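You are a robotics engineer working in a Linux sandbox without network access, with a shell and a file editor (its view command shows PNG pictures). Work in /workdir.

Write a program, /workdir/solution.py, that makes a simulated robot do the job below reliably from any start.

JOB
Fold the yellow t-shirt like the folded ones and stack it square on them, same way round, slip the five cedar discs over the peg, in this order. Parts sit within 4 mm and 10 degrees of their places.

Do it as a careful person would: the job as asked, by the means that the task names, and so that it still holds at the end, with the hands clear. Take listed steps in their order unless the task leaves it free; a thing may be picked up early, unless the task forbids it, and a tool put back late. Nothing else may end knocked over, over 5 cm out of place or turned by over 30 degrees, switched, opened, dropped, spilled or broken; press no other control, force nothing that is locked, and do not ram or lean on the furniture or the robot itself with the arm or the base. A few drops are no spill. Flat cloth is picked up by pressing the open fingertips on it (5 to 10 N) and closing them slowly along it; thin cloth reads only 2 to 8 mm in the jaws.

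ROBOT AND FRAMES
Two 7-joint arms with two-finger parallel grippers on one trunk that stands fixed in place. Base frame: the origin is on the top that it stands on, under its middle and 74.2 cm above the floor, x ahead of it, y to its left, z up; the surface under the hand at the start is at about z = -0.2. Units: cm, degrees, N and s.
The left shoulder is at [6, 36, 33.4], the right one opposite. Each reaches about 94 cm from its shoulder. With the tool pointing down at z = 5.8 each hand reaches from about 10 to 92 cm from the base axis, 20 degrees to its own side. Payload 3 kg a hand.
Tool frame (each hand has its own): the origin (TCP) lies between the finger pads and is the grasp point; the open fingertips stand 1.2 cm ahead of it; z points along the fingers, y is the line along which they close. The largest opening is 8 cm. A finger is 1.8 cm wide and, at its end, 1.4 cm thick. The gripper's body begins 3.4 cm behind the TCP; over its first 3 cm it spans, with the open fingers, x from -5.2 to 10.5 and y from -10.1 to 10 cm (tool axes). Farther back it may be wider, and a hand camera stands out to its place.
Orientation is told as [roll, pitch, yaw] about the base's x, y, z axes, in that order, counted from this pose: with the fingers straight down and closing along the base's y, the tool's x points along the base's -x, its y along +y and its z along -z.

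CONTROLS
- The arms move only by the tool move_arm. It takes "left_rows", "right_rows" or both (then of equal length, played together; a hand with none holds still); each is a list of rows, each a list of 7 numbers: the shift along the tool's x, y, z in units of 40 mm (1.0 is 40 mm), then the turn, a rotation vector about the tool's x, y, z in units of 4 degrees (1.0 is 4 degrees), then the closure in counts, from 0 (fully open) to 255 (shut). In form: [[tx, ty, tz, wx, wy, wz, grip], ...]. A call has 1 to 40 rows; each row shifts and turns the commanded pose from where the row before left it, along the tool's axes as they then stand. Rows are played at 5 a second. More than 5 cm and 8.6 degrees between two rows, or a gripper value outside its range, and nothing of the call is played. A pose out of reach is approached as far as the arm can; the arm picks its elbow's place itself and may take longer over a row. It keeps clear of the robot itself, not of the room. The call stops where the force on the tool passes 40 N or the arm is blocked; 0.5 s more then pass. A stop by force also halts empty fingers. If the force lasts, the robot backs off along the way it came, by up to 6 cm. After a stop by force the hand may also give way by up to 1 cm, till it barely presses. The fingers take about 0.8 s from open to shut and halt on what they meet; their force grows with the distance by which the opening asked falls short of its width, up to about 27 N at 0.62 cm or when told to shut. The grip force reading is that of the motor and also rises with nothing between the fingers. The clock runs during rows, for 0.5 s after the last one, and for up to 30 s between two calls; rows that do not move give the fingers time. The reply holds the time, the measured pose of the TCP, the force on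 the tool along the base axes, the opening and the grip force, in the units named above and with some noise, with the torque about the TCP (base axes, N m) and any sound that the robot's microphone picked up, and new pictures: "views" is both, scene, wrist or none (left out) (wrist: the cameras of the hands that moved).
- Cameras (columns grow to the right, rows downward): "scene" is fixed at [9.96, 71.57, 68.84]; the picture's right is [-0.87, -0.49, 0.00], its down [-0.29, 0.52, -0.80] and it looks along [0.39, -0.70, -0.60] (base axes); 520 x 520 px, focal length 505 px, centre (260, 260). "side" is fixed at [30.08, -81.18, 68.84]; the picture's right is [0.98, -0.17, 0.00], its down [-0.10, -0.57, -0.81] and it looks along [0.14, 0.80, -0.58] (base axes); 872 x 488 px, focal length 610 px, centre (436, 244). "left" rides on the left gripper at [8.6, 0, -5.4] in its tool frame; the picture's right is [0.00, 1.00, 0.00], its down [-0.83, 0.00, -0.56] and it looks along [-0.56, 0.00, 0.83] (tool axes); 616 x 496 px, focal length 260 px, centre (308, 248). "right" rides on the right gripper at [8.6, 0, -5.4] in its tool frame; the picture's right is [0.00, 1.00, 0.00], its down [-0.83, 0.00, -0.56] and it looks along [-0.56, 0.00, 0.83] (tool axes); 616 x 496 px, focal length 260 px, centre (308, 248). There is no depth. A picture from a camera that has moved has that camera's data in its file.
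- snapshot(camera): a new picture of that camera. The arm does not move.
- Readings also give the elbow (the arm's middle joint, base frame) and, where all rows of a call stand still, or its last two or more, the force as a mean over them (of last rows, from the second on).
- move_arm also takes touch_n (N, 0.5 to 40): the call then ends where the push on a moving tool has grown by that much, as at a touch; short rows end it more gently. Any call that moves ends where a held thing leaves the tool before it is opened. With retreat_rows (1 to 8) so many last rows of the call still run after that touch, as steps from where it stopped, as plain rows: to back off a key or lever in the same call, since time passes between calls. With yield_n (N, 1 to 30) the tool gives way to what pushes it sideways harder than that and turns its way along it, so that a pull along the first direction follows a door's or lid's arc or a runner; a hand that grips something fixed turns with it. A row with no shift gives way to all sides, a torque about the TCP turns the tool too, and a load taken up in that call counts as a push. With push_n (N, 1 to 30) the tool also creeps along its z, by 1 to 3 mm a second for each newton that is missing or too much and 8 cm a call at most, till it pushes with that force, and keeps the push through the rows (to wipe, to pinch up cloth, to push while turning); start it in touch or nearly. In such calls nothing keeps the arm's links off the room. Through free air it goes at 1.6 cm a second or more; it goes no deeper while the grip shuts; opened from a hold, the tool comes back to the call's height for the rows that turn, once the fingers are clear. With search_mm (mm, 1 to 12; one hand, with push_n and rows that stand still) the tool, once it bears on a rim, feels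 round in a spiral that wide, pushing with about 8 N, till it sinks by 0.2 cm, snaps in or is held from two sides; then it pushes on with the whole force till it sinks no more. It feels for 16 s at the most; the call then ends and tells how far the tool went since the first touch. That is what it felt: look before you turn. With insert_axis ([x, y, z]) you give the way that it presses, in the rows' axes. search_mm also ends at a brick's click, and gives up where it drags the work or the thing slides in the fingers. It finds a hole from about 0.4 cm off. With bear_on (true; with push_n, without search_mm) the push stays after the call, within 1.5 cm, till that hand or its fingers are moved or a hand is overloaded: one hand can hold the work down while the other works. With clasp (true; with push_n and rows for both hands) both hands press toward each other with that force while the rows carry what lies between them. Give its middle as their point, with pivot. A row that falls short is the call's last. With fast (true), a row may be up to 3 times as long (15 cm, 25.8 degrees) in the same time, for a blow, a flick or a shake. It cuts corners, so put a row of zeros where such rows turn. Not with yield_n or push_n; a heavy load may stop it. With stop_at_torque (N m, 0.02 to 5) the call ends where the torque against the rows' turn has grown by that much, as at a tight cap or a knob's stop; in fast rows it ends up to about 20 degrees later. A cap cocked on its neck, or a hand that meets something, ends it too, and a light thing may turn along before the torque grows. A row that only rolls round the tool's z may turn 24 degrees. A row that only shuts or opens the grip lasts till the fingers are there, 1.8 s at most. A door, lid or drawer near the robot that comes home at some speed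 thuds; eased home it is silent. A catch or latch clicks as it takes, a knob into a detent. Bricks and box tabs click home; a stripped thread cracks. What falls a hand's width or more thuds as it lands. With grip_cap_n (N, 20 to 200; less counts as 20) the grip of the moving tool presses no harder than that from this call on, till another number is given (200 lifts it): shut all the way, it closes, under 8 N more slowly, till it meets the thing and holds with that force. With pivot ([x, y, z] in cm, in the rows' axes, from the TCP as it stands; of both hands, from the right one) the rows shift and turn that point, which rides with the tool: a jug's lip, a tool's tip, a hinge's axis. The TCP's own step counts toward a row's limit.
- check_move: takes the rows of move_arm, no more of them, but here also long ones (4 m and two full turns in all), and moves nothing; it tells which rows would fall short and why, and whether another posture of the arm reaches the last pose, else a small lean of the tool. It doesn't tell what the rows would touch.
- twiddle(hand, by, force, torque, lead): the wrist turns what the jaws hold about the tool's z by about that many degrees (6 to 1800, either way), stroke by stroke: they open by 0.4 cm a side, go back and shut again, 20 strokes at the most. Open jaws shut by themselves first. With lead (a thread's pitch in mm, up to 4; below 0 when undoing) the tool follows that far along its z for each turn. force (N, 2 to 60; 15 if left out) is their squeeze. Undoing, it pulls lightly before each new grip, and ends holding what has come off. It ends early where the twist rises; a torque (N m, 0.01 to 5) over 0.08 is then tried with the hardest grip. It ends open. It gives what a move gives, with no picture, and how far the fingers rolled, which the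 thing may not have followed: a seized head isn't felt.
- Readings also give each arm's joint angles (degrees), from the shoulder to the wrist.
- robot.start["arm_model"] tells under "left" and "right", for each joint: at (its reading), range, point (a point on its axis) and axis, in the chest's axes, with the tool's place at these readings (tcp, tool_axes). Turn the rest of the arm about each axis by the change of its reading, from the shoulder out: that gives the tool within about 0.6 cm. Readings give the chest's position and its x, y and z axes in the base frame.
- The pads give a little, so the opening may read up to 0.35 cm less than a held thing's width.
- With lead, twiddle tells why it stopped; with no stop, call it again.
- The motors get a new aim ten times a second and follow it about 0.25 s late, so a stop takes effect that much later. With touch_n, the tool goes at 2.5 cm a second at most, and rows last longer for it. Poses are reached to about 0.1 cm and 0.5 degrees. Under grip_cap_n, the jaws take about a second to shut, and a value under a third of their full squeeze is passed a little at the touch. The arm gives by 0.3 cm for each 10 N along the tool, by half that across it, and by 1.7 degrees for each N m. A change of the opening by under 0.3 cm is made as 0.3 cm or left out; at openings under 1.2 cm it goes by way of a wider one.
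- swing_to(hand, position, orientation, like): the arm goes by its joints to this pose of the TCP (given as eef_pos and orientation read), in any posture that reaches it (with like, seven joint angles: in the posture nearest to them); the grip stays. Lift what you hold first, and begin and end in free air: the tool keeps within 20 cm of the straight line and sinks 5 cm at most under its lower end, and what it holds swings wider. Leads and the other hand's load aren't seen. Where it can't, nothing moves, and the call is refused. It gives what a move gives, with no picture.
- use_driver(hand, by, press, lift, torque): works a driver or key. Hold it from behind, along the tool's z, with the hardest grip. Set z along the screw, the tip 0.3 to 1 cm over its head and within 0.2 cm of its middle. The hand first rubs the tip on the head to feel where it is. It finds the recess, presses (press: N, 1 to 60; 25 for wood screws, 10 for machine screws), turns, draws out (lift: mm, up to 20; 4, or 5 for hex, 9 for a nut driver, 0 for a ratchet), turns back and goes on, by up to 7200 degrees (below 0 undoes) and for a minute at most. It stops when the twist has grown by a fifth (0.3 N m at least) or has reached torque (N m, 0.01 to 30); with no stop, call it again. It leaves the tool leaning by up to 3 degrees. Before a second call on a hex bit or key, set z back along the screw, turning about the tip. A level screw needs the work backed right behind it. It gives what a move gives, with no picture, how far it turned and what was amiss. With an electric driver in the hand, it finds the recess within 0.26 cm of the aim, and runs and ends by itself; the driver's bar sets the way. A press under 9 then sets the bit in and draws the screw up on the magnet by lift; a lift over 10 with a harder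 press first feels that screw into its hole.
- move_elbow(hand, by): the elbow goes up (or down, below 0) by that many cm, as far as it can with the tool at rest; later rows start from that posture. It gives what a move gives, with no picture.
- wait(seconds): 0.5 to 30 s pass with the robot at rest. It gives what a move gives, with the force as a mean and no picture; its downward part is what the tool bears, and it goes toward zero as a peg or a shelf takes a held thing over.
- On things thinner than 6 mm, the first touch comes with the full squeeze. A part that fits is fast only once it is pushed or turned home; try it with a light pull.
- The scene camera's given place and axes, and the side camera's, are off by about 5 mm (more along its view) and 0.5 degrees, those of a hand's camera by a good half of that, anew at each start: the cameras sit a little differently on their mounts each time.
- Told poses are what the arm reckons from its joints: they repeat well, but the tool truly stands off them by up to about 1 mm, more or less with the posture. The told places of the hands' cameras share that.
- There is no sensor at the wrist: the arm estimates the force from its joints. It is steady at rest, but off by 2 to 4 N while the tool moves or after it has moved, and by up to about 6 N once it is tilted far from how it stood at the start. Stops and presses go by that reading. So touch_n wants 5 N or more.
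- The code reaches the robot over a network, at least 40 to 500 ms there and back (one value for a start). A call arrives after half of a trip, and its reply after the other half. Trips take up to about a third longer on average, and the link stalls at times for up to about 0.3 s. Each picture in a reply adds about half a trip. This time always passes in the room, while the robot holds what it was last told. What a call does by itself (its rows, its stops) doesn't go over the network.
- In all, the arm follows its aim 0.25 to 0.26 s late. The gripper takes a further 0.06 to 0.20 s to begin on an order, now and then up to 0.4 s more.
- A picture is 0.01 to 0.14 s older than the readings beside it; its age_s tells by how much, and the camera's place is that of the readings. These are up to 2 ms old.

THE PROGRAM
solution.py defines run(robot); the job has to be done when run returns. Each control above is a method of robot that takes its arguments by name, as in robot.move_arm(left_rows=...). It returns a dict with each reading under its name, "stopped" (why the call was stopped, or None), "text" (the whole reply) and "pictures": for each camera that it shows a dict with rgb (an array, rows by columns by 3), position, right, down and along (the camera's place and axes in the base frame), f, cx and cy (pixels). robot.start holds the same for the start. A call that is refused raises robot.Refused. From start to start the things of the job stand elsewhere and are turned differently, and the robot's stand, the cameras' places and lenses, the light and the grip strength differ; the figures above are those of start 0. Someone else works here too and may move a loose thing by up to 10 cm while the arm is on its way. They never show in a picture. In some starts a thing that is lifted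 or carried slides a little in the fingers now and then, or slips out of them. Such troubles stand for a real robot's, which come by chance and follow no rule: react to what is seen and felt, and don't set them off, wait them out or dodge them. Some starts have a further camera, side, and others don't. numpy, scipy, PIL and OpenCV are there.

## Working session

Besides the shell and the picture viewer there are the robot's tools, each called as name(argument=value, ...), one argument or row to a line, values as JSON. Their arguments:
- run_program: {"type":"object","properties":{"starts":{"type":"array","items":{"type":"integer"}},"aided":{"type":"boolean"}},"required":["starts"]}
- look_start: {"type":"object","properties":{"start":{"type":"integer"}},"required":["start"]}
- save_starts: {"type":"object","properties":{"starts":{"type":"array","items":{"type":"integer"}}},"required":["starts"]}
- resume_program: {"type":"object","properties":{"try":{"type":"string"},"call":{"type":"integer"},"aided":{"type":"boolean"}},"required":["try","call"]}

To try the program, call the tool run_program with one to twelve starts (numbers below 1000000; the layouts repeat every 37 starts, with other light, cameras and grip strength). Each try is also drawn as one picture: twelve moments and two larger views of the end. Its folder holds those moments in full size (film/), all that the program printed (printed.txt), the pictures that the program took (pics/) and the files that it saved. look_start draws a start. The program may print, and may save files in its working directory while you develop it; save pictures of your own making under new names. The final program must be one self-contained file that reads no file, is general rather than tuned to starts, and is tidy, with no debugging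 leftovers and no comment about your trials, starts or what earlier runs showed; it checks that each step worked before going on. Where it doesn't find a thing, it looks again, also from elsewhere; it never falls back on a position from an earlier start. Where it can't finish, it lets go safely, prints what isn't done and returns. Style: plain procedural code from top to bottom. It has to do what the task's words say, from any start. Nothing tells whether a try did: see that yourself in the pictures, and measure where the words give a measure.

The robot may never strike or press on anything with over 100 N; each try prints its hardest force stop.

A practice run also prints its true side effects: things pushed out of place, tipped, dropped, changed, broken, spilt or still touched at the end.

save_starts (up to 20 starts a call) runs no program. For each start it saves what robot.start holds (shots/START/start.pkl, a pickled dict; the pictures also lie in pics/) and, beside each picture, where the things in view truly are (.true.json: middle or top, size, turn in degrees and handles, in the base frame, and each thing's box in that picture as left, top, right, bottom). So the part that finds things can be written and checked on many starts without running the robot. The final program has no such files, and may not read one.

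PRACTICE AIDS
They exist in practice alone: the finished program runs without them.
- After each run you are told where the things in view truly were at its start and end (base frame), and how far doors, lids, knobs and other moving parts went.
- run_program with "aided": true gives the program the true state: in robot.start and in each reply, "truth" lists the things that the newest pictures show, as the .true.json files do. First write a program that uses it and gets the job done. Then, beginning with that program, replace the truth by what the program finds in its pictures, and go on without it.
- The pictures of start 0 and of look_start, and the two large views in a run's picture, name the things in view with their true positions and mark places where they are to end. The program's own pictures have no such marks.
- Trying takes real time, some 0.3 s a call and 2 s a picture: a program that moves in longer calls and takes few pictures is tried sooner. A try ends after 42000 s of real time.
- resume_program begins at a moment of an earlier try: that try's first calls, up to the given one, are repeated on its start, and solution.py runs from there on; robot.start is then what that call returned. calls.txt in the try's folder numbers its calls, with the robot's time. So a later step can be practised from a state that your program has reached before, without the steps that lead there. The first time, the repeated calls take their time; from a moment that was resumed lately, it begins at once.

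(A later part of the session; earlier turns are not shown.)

View /workdir/view/a.jpg

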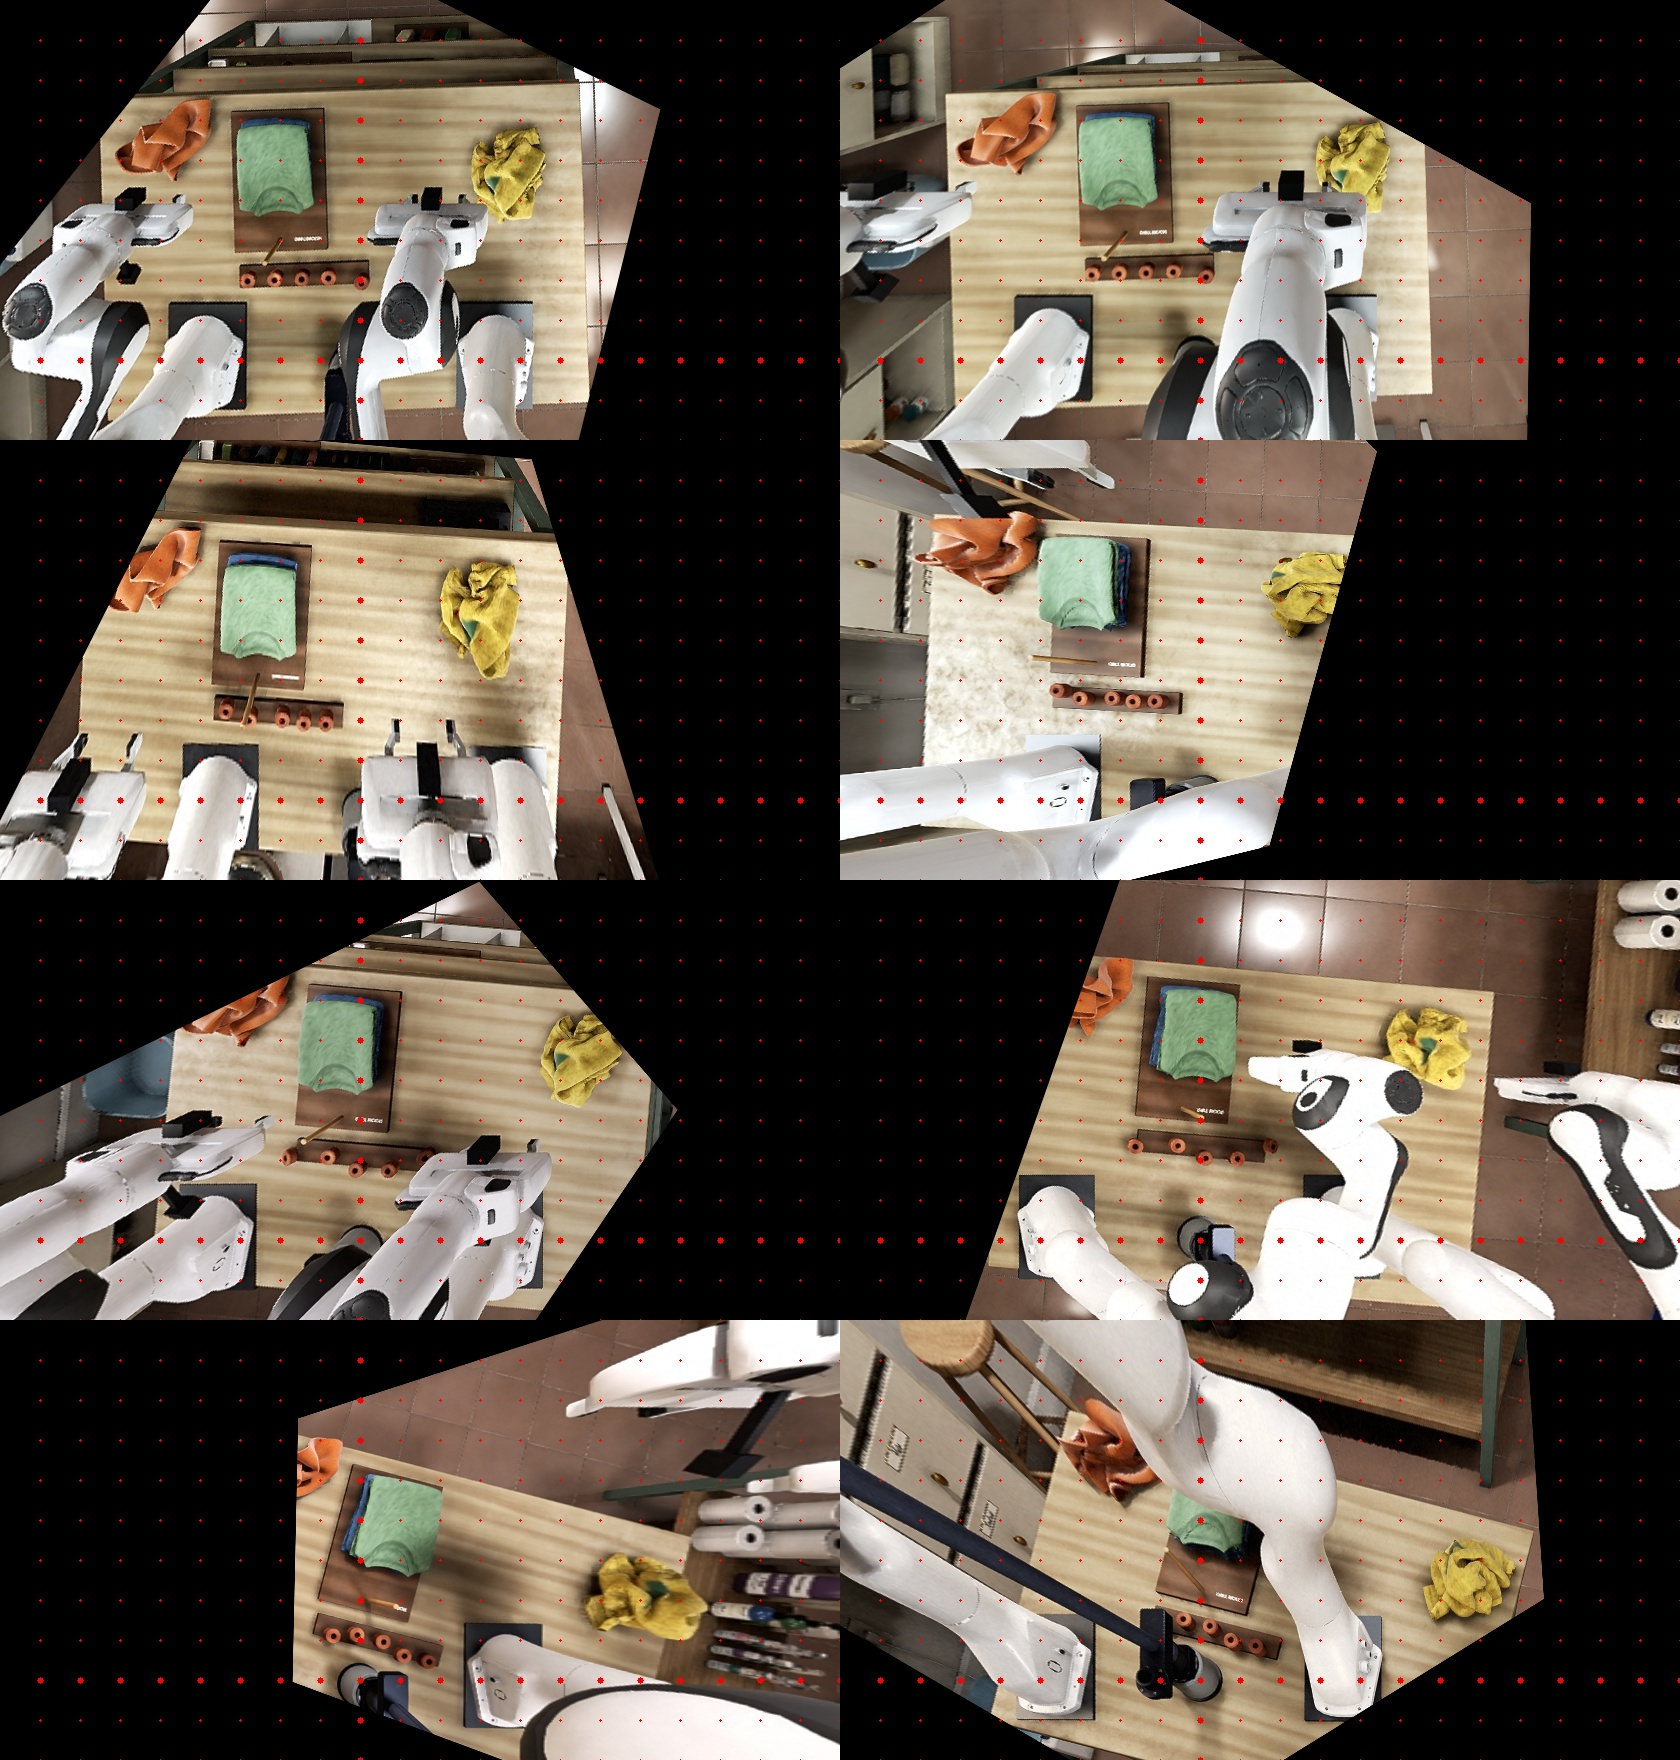

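```bash
cd /workdir; cat > dev/lib0.py <<'E'
import time
import numpy as np
import cv2
from scipy.spatial.transform import Rotation

HANDS = ("left", "right")
DOWN = np.diag([-1.0, 1.0, -1.0])
S = {"grip": {"left": 0, "right": 0}}


def rot(axis, deg):
    return Rotation.from_euler(axis, deg, degrees=True).as_matrix()


def down(yaw=0.0, pitch=0.0, roll=0.0):
    return rot("z", yaw) @ rot("y", pitch) @ rot("x", roll) @ DOWN


def pose(hand):
    r = S["last"]
    return np.array(r[hand + "_eef_pos"], float), rot("xyz", r[hand + "_orientation"]) @ DOWN


def note(r):
    S["last"] = r
    if r["stopped"]:
        print("   stopped:", r["stopped"])
    return r


def rows_through(hand, poses, grips):
    p, R = pose(hand)
    rows = []
    for (q, Q), g in zip(poses, grips):
        w = Rotation.from_matrix(R.T @ Q).as_rotvec(degrees=True)
        rows.append([*map(float, R.T @ (q - p) / 4), *map(float, w / 4), float(g)])
        p, R = q, Q
    return rows


def play(paths, **kw):
    rows = {h: rows_through(h, [(np.array(a[0], float), a[1]) for a in path], [a[2] if len(a) > 2 else S["grip"][h] for a in path]) for h, path in paths.items()}
    n = len(next(iter(rows.values())))
    for i in range(0, n, 40):
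        r = note(S["robot"].move_arm(**{h + "_rows": v[i:i + 40] for h, v in rows.items()}, **kw))
        for h, v in rows.items():
            S["grip"][h] = v[i:i + 40][-1][6]
        if r["stopped"]:
            break
    return r


def go(ways, speed=20.0, turn=40.0, **kw):
    now = {h: pose(h) for h in ways}
    paths = {h: [] for h in ways}
    for k in range(len(next(iter(ways.values())))):
        n = 1
        goal = {}
        for h in ways:
            q, Q = ways[h][k][:2]
            q = np.array(q, float)
            Q = now[h][1] if Q is None else Q
            w = Rotation.from_matrix(now[h][1].T @ Q).as_rotvec()
            goal[h] = q, Q, w
            n = max(n, np.linalg.norm(q - now[h][0]) / (speed / 5), np.degrees(np.linalg.norm(w)) / (turn / 5))
        n = int(np.ceil(n))
        for h in ways:
            p, R = now[h]
            q, Q, w = goal[h]
            g = ways[h][k][2] if len(ways[h][k]) > 2 else (paths[h][-1][2] if paths[h] else S["grip"][h])
            paths[h] += [(p + (q - p) * i / n, R @ Rotation.from_rotvec(w * i / n).as_matrix(), g) for i in range(1, n + 1)]
            now[h] = q, Q
    return play(paths, **kw)


def grip(values, **kw):
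    rows = {h + "_rows": [[0, 0, 0, 0, 0, 0, float(g)] for g in np.atleast_1d(v)] for h, v in values.items()}
    for h, v in values.items():
        S["grip"][h] = float(np.atleast_1d(v)[-1])
    return note(S["robot"].move_arm(**rows, **kw))


def snap(cam):
    return note(S["robot"].snapshot(camera=cam))["pictures"][cam]


def eye_pose(eye, yaw=0.0, tilt=0.0):
    R = down(yaw, 34.2 - tilt)
    return np.array(eye, float) - R @ np.array([8.6, 0, -5.4]), R


def show(tag):
    r = S["last"]
    print(tag, "t=%.1f wall=%.0f" % (r["time"], time.time() - S["t0"]), *["%s %s %s F%s gap %.2f/%.0f |" % (h[0], r[h + "_eef_pos"], r[h + "_orientation"], r[h + "_ft_force"], r[h + "_finger_gap"], r[h + "_finger_force"]) for h in HANDS])


def truth(name):
    return [t for t in S["last"].get("truth", []) if t["name"] == name]


def begin(robot):
    S.update(robot=robot, last=robot.start, t0=time.time())
    for h in HANDS:
        S["grip"][h] = 255 if robot.start[h + "_finger_force"] > 8 else float(np.clip(255 * (1 - robot.start[h + "_finger_gap"] / 8), 0, 255))
E
cat > dev/e1.py <<'E'

def run(robot):
    import os
    begin(robot)
    print(os.getcwd(), os.listdir('.'))
    sh = truth("yellow t-shirt")[0]
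    c = np.array(sh["centre"])
    pile = np.array(truth("folded green t-shirt")[0]["centre"])
    go({"right": [eye_pose([c[0], c[1], 28])], "left": [eye_pose([pile[0]-8, pile[1], 32])]})
    show("look")
    snap("right"); snap("left")
    show("snap")
    go({"right": [([c[0], c[1], 15], down())]})
    show("above")
    r = go({"right": [([c[0], c[1], 0], down())]}, touch_n=6)
    print(r["text"])
    show("touch")
    grip({"right": [255, 255]})
    show("grip")
    go({"right": [([c[0]-5, c[1]+10, 55], down())]})
    show("lift")
    snap("scene"); print(truth("yellow t-shirt")); snap("side"); snap("right")
    print(S["last"]["text"])
    show("end")
E
cat dev/lib0.py dev/e1.py > solution.py
```

```text
(no output)
```

run_program(
  starts=[8],
  aided=true,
)

```text
start 8: the program crashed; ended at 2 s after 3 calls; force stops 0; side effects: none; picture: runs/003_start8/film.png
truly, at the start (base frame, cm): yellow t-shirt middle [48.5, -39.3, 2.2], its own corners (two of the hem, then the upper outer ends) [[46.1, -41.6, -0.1], [48.7, -41.2, -0.8], [57.4, -44.8, -0.8], [42.0, -31.3, -0.7]], the middle of its top edge [51.8, -35.9, -0.7], 22% lying open; cedar disc middle [21.9, -2.9, 0.7], turned -28.0 degrees; cedar disc middle [23.1, 5.2, 0.7], turned 92.0 degrees; cedar disc middle [22.9, 11.8, 0.7], turned 92.0 degrees; cedar disc middle [22.7, 18.3, 0.7], turned 92.0 degrees; cedar disc middle [22.4, 24.9, 0.7], turned 92.0 degrees; folded green t-shirt middle [50.3, 17.7, 3.0], turned 93.0 degrees; folded blue t-shirt middle [50.3, 18.5, 0.9], turned 91.0 degrees; orange towel middle [56.2, 45.3, 1.6], its own corners [[56.2, 53.3, -0.4], [46.4, 43.1, 0.6], [65.3, 40.6, -0.6], [52.6, 51.2, 4.5]], 24% lying open; washing board middle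 [46.2, 18.1, 3.9], turned 92.0 degrees
truly, at the end (base frame, cm): yellow t-shirt middle [48.5, -39.3, 2.2], its own corners (two of the hem, then the upper outer ends) [[46.1, -41.6, -0.1], [48.7, -41.2, -0.8], [57.4, -44.8, -0.8], [42.0, -31.3, -0.7]], the middle of its top edge [51.8, -35.9, -0.7], 22% lying open; cedar disc middle [21.9, -2.9, 0.7], turned -28.0 degrees; cedar disc middle [23.1, 5.2, 0.7], turned 92.0 degrees; cedar disc middle [22.9, 11.8, 0.7], turned 92.0 degrees; cedar disc middle [22.7, 18.3, 0.7], turned 92.0 degrees; cedar disc middle [22.4, 24.9, 0.7], turned 92.0 degrees; folded green t-shirt middle [50.3, 17.7, 3.0], turned 93.0 degrees; folded blue t-shirt middle [50.3, 18.5, 0.9], turned 91.0 degrees; washing board middle [46.2, 18.1, 3.9], turned 92.0 degrees; cedar board middle [22.9, 11.8, -0.5], turned 92.0 degrees; orange towel middle [56.2, 45.3, 1.6], its own corners [[56.2, 53.3, -0.4], [46.4, 43.1, 0.6], [65.3, 40.6, -0.6], [52.6, 51.2, 4.5]], 24% lying open
/workdir/runs/003_start8 ['.link', 'solution.py', 'printed.txt', 'pics']
look t=1.8 wall=1 l [46.31, 17.64, 22.64] [-0.1, 34.1, -0.1] F[0.3, 0.3, 3.9] gap 8.00/0 | r [52.59, -39.34, 18.68] [0.1, 34.3, 0.3] F[-1.5, 0.3, 2.6] gap 8.00/0 |
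Traceback (most recent call last):
  File "solution.py", line 116, in run
    show("snap")
    ~~~~^^^^^^^^
  File "solution.py", line 94, in show
    print(tag, "t=%.1f wall=%.0f" % (r["time"], time.time() - S["t0"]), *["%s %s %s F%s gap %.2f/%.0f |" % (h[0], r[h + "_eef_pos"], r[h + "_orientation"], r[h + "_ft_force"], r[h + "_finger_gap"], r[h + "_finger_force"]) for h in HANDS])
                                     ~^^^^^^^^
KeyError: 'time'
```

```bash
cd /workdir; python3 - <<'E'
s=open('dev/lib0.py').read()
s=s.replace('''    return note(S["robot"].snapshot(camera=cam))["pictures"][cam]''','''    r = S["robot"].snapshot(camera=cam)
    if "truth" in r:
        S["truth"] = r["truth"]
    return r["pictures"][cam]''')
s=s.replace('''S["last"].get("truth", [])''','''S.get("truth", [])''').replace("S.update(robot=robot,","S.update(truth=robot.start.get('truth', []), robot=robot,")
open('dev/lib0.py','w').write(s)
E
cat dev/lib0.py dev/e1.py > solution.py
```

```text
(no output)
```

run_program(
  starts=[8],
  aided=true,
)

```text
start 8: the program ran to its end; ended at 16 s after 10 calls; force stops 0; side effects: gw tee is still touched; picture: runs/004_start8/film.png
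truly, at the start (base frame, cm): yellow t-shirt middle [48.5, -39.3, 2.2], its own corners (two of the hem, then the upper outer ends) [[46.1, -41.6, -0.1], [48.7, -41.2, -0.8], [57.4, -44.8, -0.8], [42.0, -31.3, -0.7]], the middle of its top edge [51.8, -35.9, -0.7], 22% lying open; cedar disc middle [21.9, -2.9, 0.7], turned -28.0 degrees; cedar disc middle [23.1, 5.2, 0.7], turned 92.0 degrees; cedar disc middle [22.9, 11.8, 0.7], turned 92.0 degrees; cedar disc middle [22.7, 18.3, 0.7], turned 92.0 degrees; cedar disc middle [22.4, 24.9, 0.7], turned 92.0 degrees; folded green t-shirt middle [50.3, 17.7, 3.0], turned 93.0 degrees; folded blue t-shirt middle [50.3, 18.5, 0.9], turned 91.0 degrees; orange towel middle [56.2, 45.3, 1.6], its own corners [[56.2, 53.3, -0.4], [46.4, 43.1, 0.6], [65.3, 40.6, -0.6], [52.6, 51.2, 4.5]], 24% lying open; washing board middle [46.2, 18.1, 3.9], turned 92.0 degrees
truly, at the end (base frame, cm): yellow t-shirt middle [44.4, -29.6, 52.1], its own corners (two of the hem, then the upper outer ends) [[41.6, -29.8, 52.4], [45.3, -30.0, 51.1], [53.8, -30.2, 42.9], [44.4, -28.1, 45.3]], the middle of its top edge [46.4, -27.8, 50.4], 14% lying open; cedar disc middle [21.9, -2.9, 0.7], turned -28.0 degrees; cedar disc middle [23.1, 5.2, 0.7], turned 92.0 degrees; cedar disc middle [22.9, 11.8, 0.7], turned 92.0 degrees; cedar disc middle [22.7, 18.3, 0.7], turned 92.0 degrees; cedar disc middle [22.4, 24.9, 0.7], turned 92.0 degrees; folded green t-shirt middle [50.3, 17.7, 3.0], turned 93.0 degrees; folded blue t-shirt middle [50.3, 18.5, 0.9], turned 91.0 degrees; washing board middle [46.2, 18.1, 3.9], turned 92.0 degrees; cedar board middle [22.9, 11.8, -0.5], turned 92.0 degrees; orange towel middle [56.2, 45.3, 1.6], its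 own corners [[56.2, 53.3, -0.4], [46.4, 43.1, 0.6], [65.3, 40.6, -0.6], [52.6, 51.2, 4.5]], 24% lying open
0.35, -0.14]
left_finger_gap: 8.0
left_finger_force: 0.1
left_joint angles: [9.6, 9.3, 10.4, 121.4, 9.4, 81.9, 16.1]
left_elbow: [18.7, 32.4, 63.31]
right_eef_pos: [48.47, -39.29, 1.6]
right_orientation: [0.0, -0.1, 0.1]
right_ft_force: [-1.0, -1.2, 6.8]
right_wrist_torque: [0.2, -0.13, 0.04]
right_finger_gap: 8.0
right_finger_force: 0.0
right_joint angles: [-3.8, 23.4, -0.4, 148.4, 1.0, 8.1, -5.3]
right_elbow: [26.1, -37.39, 59.09]
right joints allow a turn about the tool's z of: [170.0, -250.0]
chest position: [-0.01, -0.0, 33.4]
chest axes: [[1.0, 0.0, 0.0], [0.0, 1.0, 0.0], [0.0, 0.0, 1.0]]
stopped in row 4 (right hand): the force on the tool changed by as much as was asked; the commanded pose now lies on the row's line, as far along as the tool got
touch t=10.1 wall=32 l [46.38, 17.76, 22.69] [0.2, 34.1, -0.1] F[0.7, -0.6, 3.0] gap 8.00/0 | r [48.47, -39.29, 1.6] [0.0, -0.1, 0.1] F[-1.0, -1.2, 6.8] gap 8.00/0 |
grip t=12.8 wall=70 l [46.37, 17.76, 22.69] [0.2, 34.1, -0.1] F[0.7, -0.6, 3.1] gap 8.00/0 | r [48.47, -39.37, 1.8] [-0.3, 0.0, 0.2] F[-1.0, -0.4, 8.8] gap 1.09/43 |
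lift t=16.2 wall=116 l [46.38, 17.75, 22.69] [0.2, 34.1, -0.1] F[0.6, -1.2, 2.6] gap 8.00/0 | r [43.81, -29.38, 54.81] [-0.1, 0.4, 0.3] F[-0.1, 0.0, 1.9] gap 1.06/43 |
[{'name': 'yellow t-shirt', 'centre': [44.4, -29.6, 52.1], 'corners': [[54.0, -25.6, 46.4], [38.2, -24.8, 48.6], [37.2, -34.4, 54.3], [54.4, -35.0, 50.7]], 'top_z': 59.4, 'own_corners': [[41.6, -29.8, 52.4], [45.3, -30.0, 51.1], [53.7, -30.3, 42.9], [44.5, -28.2, 45.4]], 'lies_open': 0.14, 'neck': [46.4, -27.8, 50.4]}]
time: 16.2
left_eef_pos: [46.38, 17.75, 22.69]
left_orientation: [0.2, 34.1, -0.1]
left_ft_force: [0.6, -1.2, 2.6]
left_wrist_torque: [0.0, -0.22, -0.21]
left_finger_gap: 8.0
left_finger_force: 0.2
left_joint angles: [9.6, 9.3, 10.4, 121.4, 9.4, 81.9, 16.1]
left_elbow: [18.7, 32.4, 63.31]
right_eef_pos: [43.81, -29.38, 54.81]
right_orientation: [-0.1, 0.4, 0.3]
right_ft_force: [-0.1, 0.0, 1.9]
right_wrist_torque: [0.03, -0.03, -0.03]
right_finger_gap: 1.06
right_finger_force: 42.9
right_joint angles: [3.6, -29.1, 4.5, 115.6, 2.1, 93.9, 7.4]
right_elbow: [-2.22, -35.91, 65.02]
right joints allow a turn about the tool's z of: [200.0, -300.0]
chest position: [-0.01, -0.0, 33.4]
chest axes: [[1.0, 0.0, 0.0], [0.0, 1.0, 0.0], [0.0, 0.0, 1.0]]
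end t=16.2 wall=121 l [46.38, 17.75, 22.69] [0.2, 34.1, -0.1] F[0.6, -1.2, 2.6] gap 8.00/0 | r [43.81, -29.38, 54.81] [-0.1, 0.4, 0.3] F[-0.1, 0.0, 1.9] gap 1.06/43 |
```

```bash
cd /workdir; ls runs/004_start8 runs/004_start8/*/; cat runs/004_start8/calls.txt; head -c 1500 runs/004_start8/printed.txt; cat > dev/tile.py <<'E'
import sys,cv2,numpy as np
# usage: tile.py out cols width files...
out,cols,w=sys.argv[1],int(sys.argv[2]),int(sys.argv[3])
ims=[]
for f in sys.argv[4:]:
    crop=None
    if '@' in f: f,c=f.split('@'); crop=list(map(int,c.split(',')))
    im=cv2.imread(f)
    if crop: im=im[crop[1]:crop[3],crop[0]:crop[2]]
    im=cv2.resize(im,(w,int(im.shape[0]*w/im.shape[1])),interpolation=cv2.INTER_CUBIC if w>im.shape[1] else cv2.INTER_AREA)
    p=f.split('/'); cv2.putText(im,(p[1] if len(p)>2 else '')+' '+p[-1][:-4],(3,14),0,0.45,(255,0,255),1)
    ims.append(im)
rows=[]
for i in range(0,len(ims),cols):
    r=ims[i:i+cols]; h=max(x.shape[0] for x in r)
    r=[np.pad(x,((0,h-x.shape[0]),(0,0),(0,0))) for x in r]
    r=np.hstack(r); rows.append(np.pad(r,((0,0),(0,min(cols,len(ims))*w-r.shape[1]),(0,0))))
cv2.imwrite('view/'+out+'.jpg',np.vstack(rows),[1,92])
E
python3 dev/tile.py a 2 900 runs/004_start8/pics/00[1-9]*.png
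```

```text
runs/004_start8:
calls.txt
film
film.png
pics
printed.txt
solution.py

runs/004_start8/film/:
00_0s.png
01_0s.png
02_10s.png
03_10s.png
04_10s.png
05_16s.png
06_16s.png
07_16s.png
08_16s.png
09_16s.png
10_16s.png
11_16s.png

runs/004_start8/pics/:
000_left.json
000_left.png
000_right.json
000_right.png
000_scene.json
000_scene.png
000_side.json
000_side.png
002_right.json
002_right.png
003_left.json
003_left.png
010_scene.json
010_scene.png
011_side.json
011_side.png
012_right.json
012_right.png
1 1.8 s move_arm
2 1.8 s snapshot
3 1.9 s snapshot
4 3.7 s move_arm
5 10.1 s move_arm
6 12.8 s move_arm
7 16.2 s move_arm
8 16.2 s snapshot
9 16.3 s snapshot
10 16.4 s snapshot
/workdir/runs/004_start8 ['.link', 'solution.py', 'printed.txt', 'pics']
look t=1.8 wall=1 l [46.35, 17.71, 22.71] [0.3, 34.1, -0.1] F[0.7, -0.1, 3.9] gap 8.00/0 | r [52.57, -39.31, 18.74] [0.3, 34.1, 0.1] F[-1.4, 0.3, 2.6] gap 8.00/0 |
snap t=1.8 wall=2 l [46.35, 17.71, 22.71] [0.3, 34.1, -0.1] F[0.7, -0.1, 3.9] gap 8.00/0 | r [52.57, -39.31, 18.74] [0.3, 34.1, 0.1] F[-1.4, 0.3, 2.6] gap 8.00/0 |
above t=3.7 wall=3 l [46.37, 17.75, 22.68] [0.2, 34.1, -0.1] F[1.2, -0.6, 3.3] gap 8.00/0 | r [48.5, -39.31, 14.96] [-0.1, -0.2, 0.1] F[0.0, -0.2, 2.0] gap 8.00/0 |
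   stopped: stopped in row 4 (right hand): the force on the tool changed by as much as was asked; the commanded pose now lies on the row's line, as far along as the tool got
time: 10.1
left_eef_pos: [46.38, 17.76, 22.69]
left_orientation: [0.2, 34.1, -0.1]
left_ft_force: [0.7, -0.6, 3.0]
left_wrist_torque: [0.03, -0.35, -0.14]
left_finger_gap: 8.0
left_finger_force: 0.1
left_joint angles: [9.6, 9.3, 10.4, 121.4, 9.4, 81.9, 16.1]
left_elbow: [18.7, 32.4, 63.31]
right_eef_pos: [48.47, -39.29, 1.6]
right_orientation: [0.0, -0.1, 0.1]
right_ft_force: [-1.0, -1.2, 6.8]
right_wrist_torque: [0.2, -0.13, 0.04]
right_finger_gap: 8.0
right_finger_force: 0.0
right_joint angles: [-3.8, 23.4, -0.4, 148.4, 1.0, 8.1, -5.3]
right_elbow: [26.1, -37.39, 59.09]
right joints allow a turn about the tool's z of: [170.0, -250.0]
chest position: [-0.01, -0.0, 33.4]
chest axes: [[1.0, 0.0, 0.0], [0.0, 1.0, 0.0], [0.0, 0.0, 1.0]]
stopped in row 4
```

View /workdir/view/a.jpg

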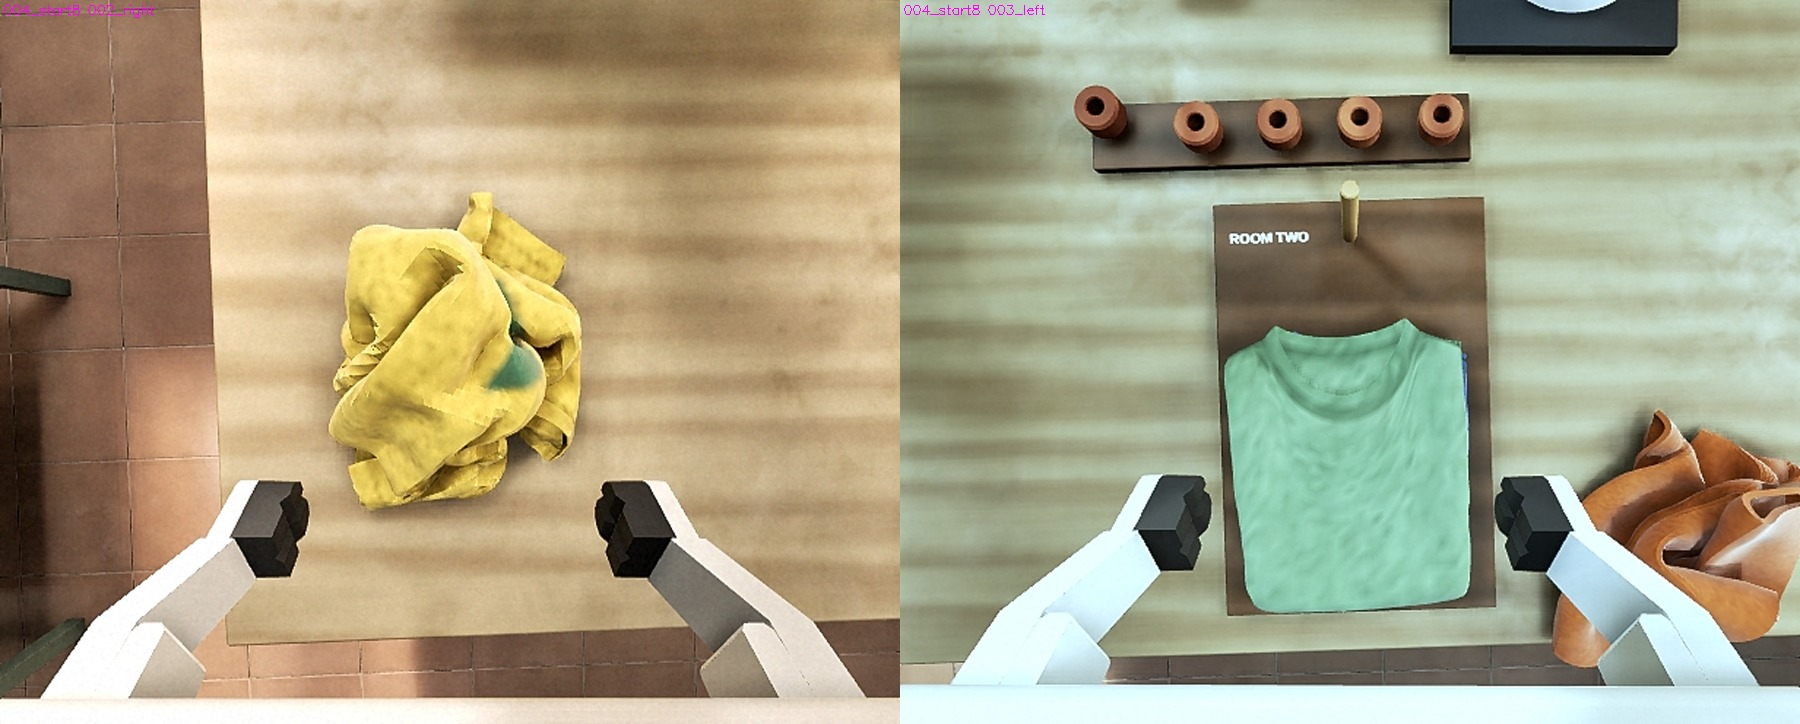

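```bash
cd /workdir; python3 dev/tile.py a 3 600 runs/004_start8/pics/01*.png
```

```text
(no output)
```

View /workdir/view/a.jpg

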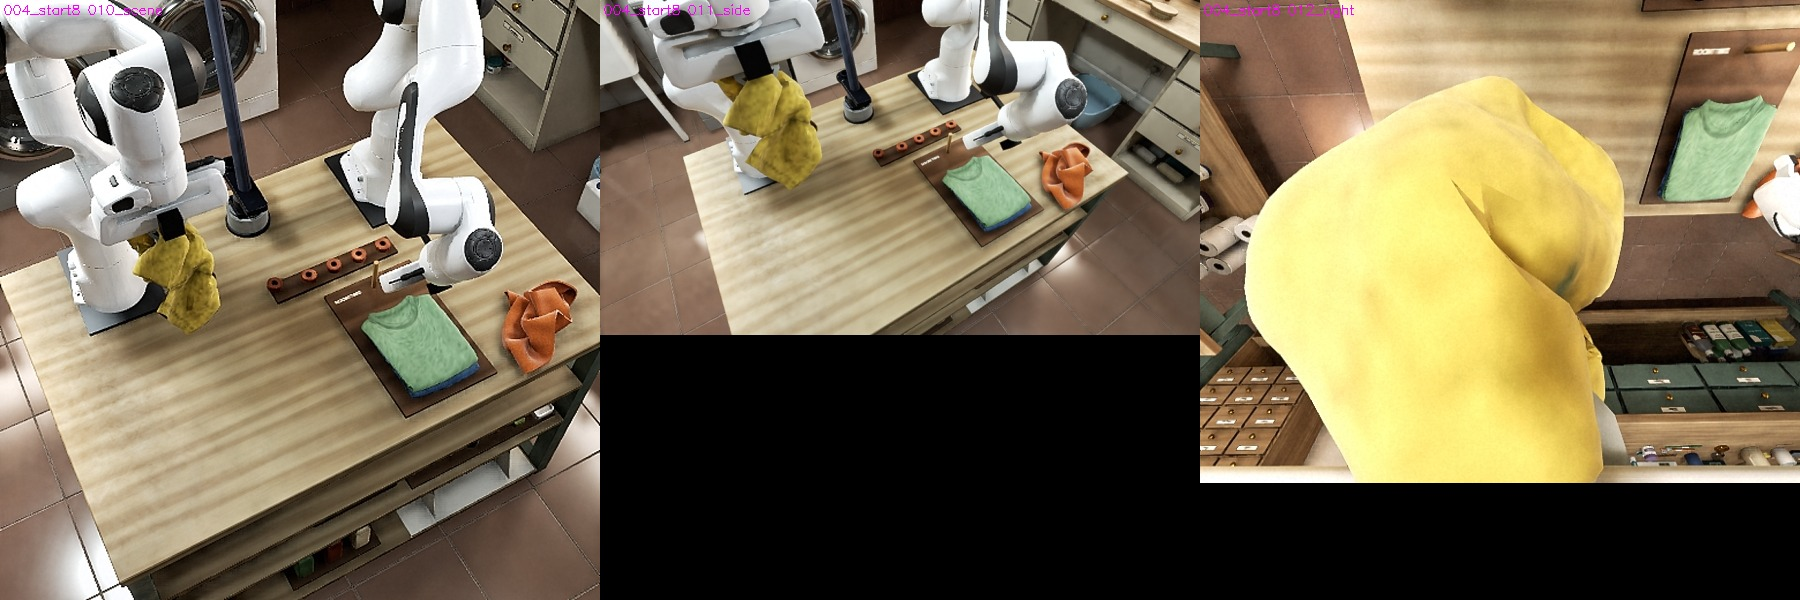

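```bash
cd /workdir; cat > dev/e2.py <<'E'

def run(robot):
    begin(robot)
    print("wall start", time.time() % 100000)
    sh = truth("yellow t-shirt")[0]
    wb = truth("washing board")[0]
    z0 = wb["foot_top_z"][0]
    ty = wb["yaw"] - 90
    T = lambda x, y, z: np.array([*wb["centre"][:2], z0]) + rot("z", ty) @ np.array([x, y, z])
    c = np.array(sh["centre"])
    A, B = np.array(sh["own_corners"][2]), np.array(sh["own_corners"][3])
    u = B - A; u[2] = 0; u /= np.linalg.norm(u)
    ang = np.degrees(np.arctan2(u[1], u[0]))
    A = A + u * 1.0; B = B - u * 1.0
    RL, RR = down(ang - 180), down(ang)
    at = lambda P, h: [P[0], P[1], z0 + h]
    go({"right": [(at(A, 15), down(ang / 2), 110), (at(A, 12), RR), (at(A, 2.0), RR)], "left": [(at(B + 20 * u, 20), RL, 110), (at(B + 5 * u, 12), RL), (at(B, 2.0), RL)]})
    show("down")
    r = grip({h: [110, 110, 110, 110, 140, 170, 200, 230, 255, 255] for h in HANDS}, push_n=7)
    show("pinch")
    RL, RR = down(ty - 90), down(ty + 90)
    go({"right": [(at(A, 12), None), (T(8, -42 - 17, 52), RR)], "left": [(at(B, 12), None), (T(8, -42 + 17, 52), RL)]})
    show("lift")
    snap("scene"); print(truth("yellow t-shirt"))
    go({"right": [(T(8, -42 - 32, 52), RR)], "left": [(T(8, -42 + 32, 52), RL)]}, touch_n=5)
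    show("spread")
    snap("scene"); snap("side"); snap("left"); print(truth("yellow t-shirt"))
    print("wall end", time.time() % 100000)
E
cat dev/lib0.py dev/e2.py > solution.py
```

```text
(no output)
```

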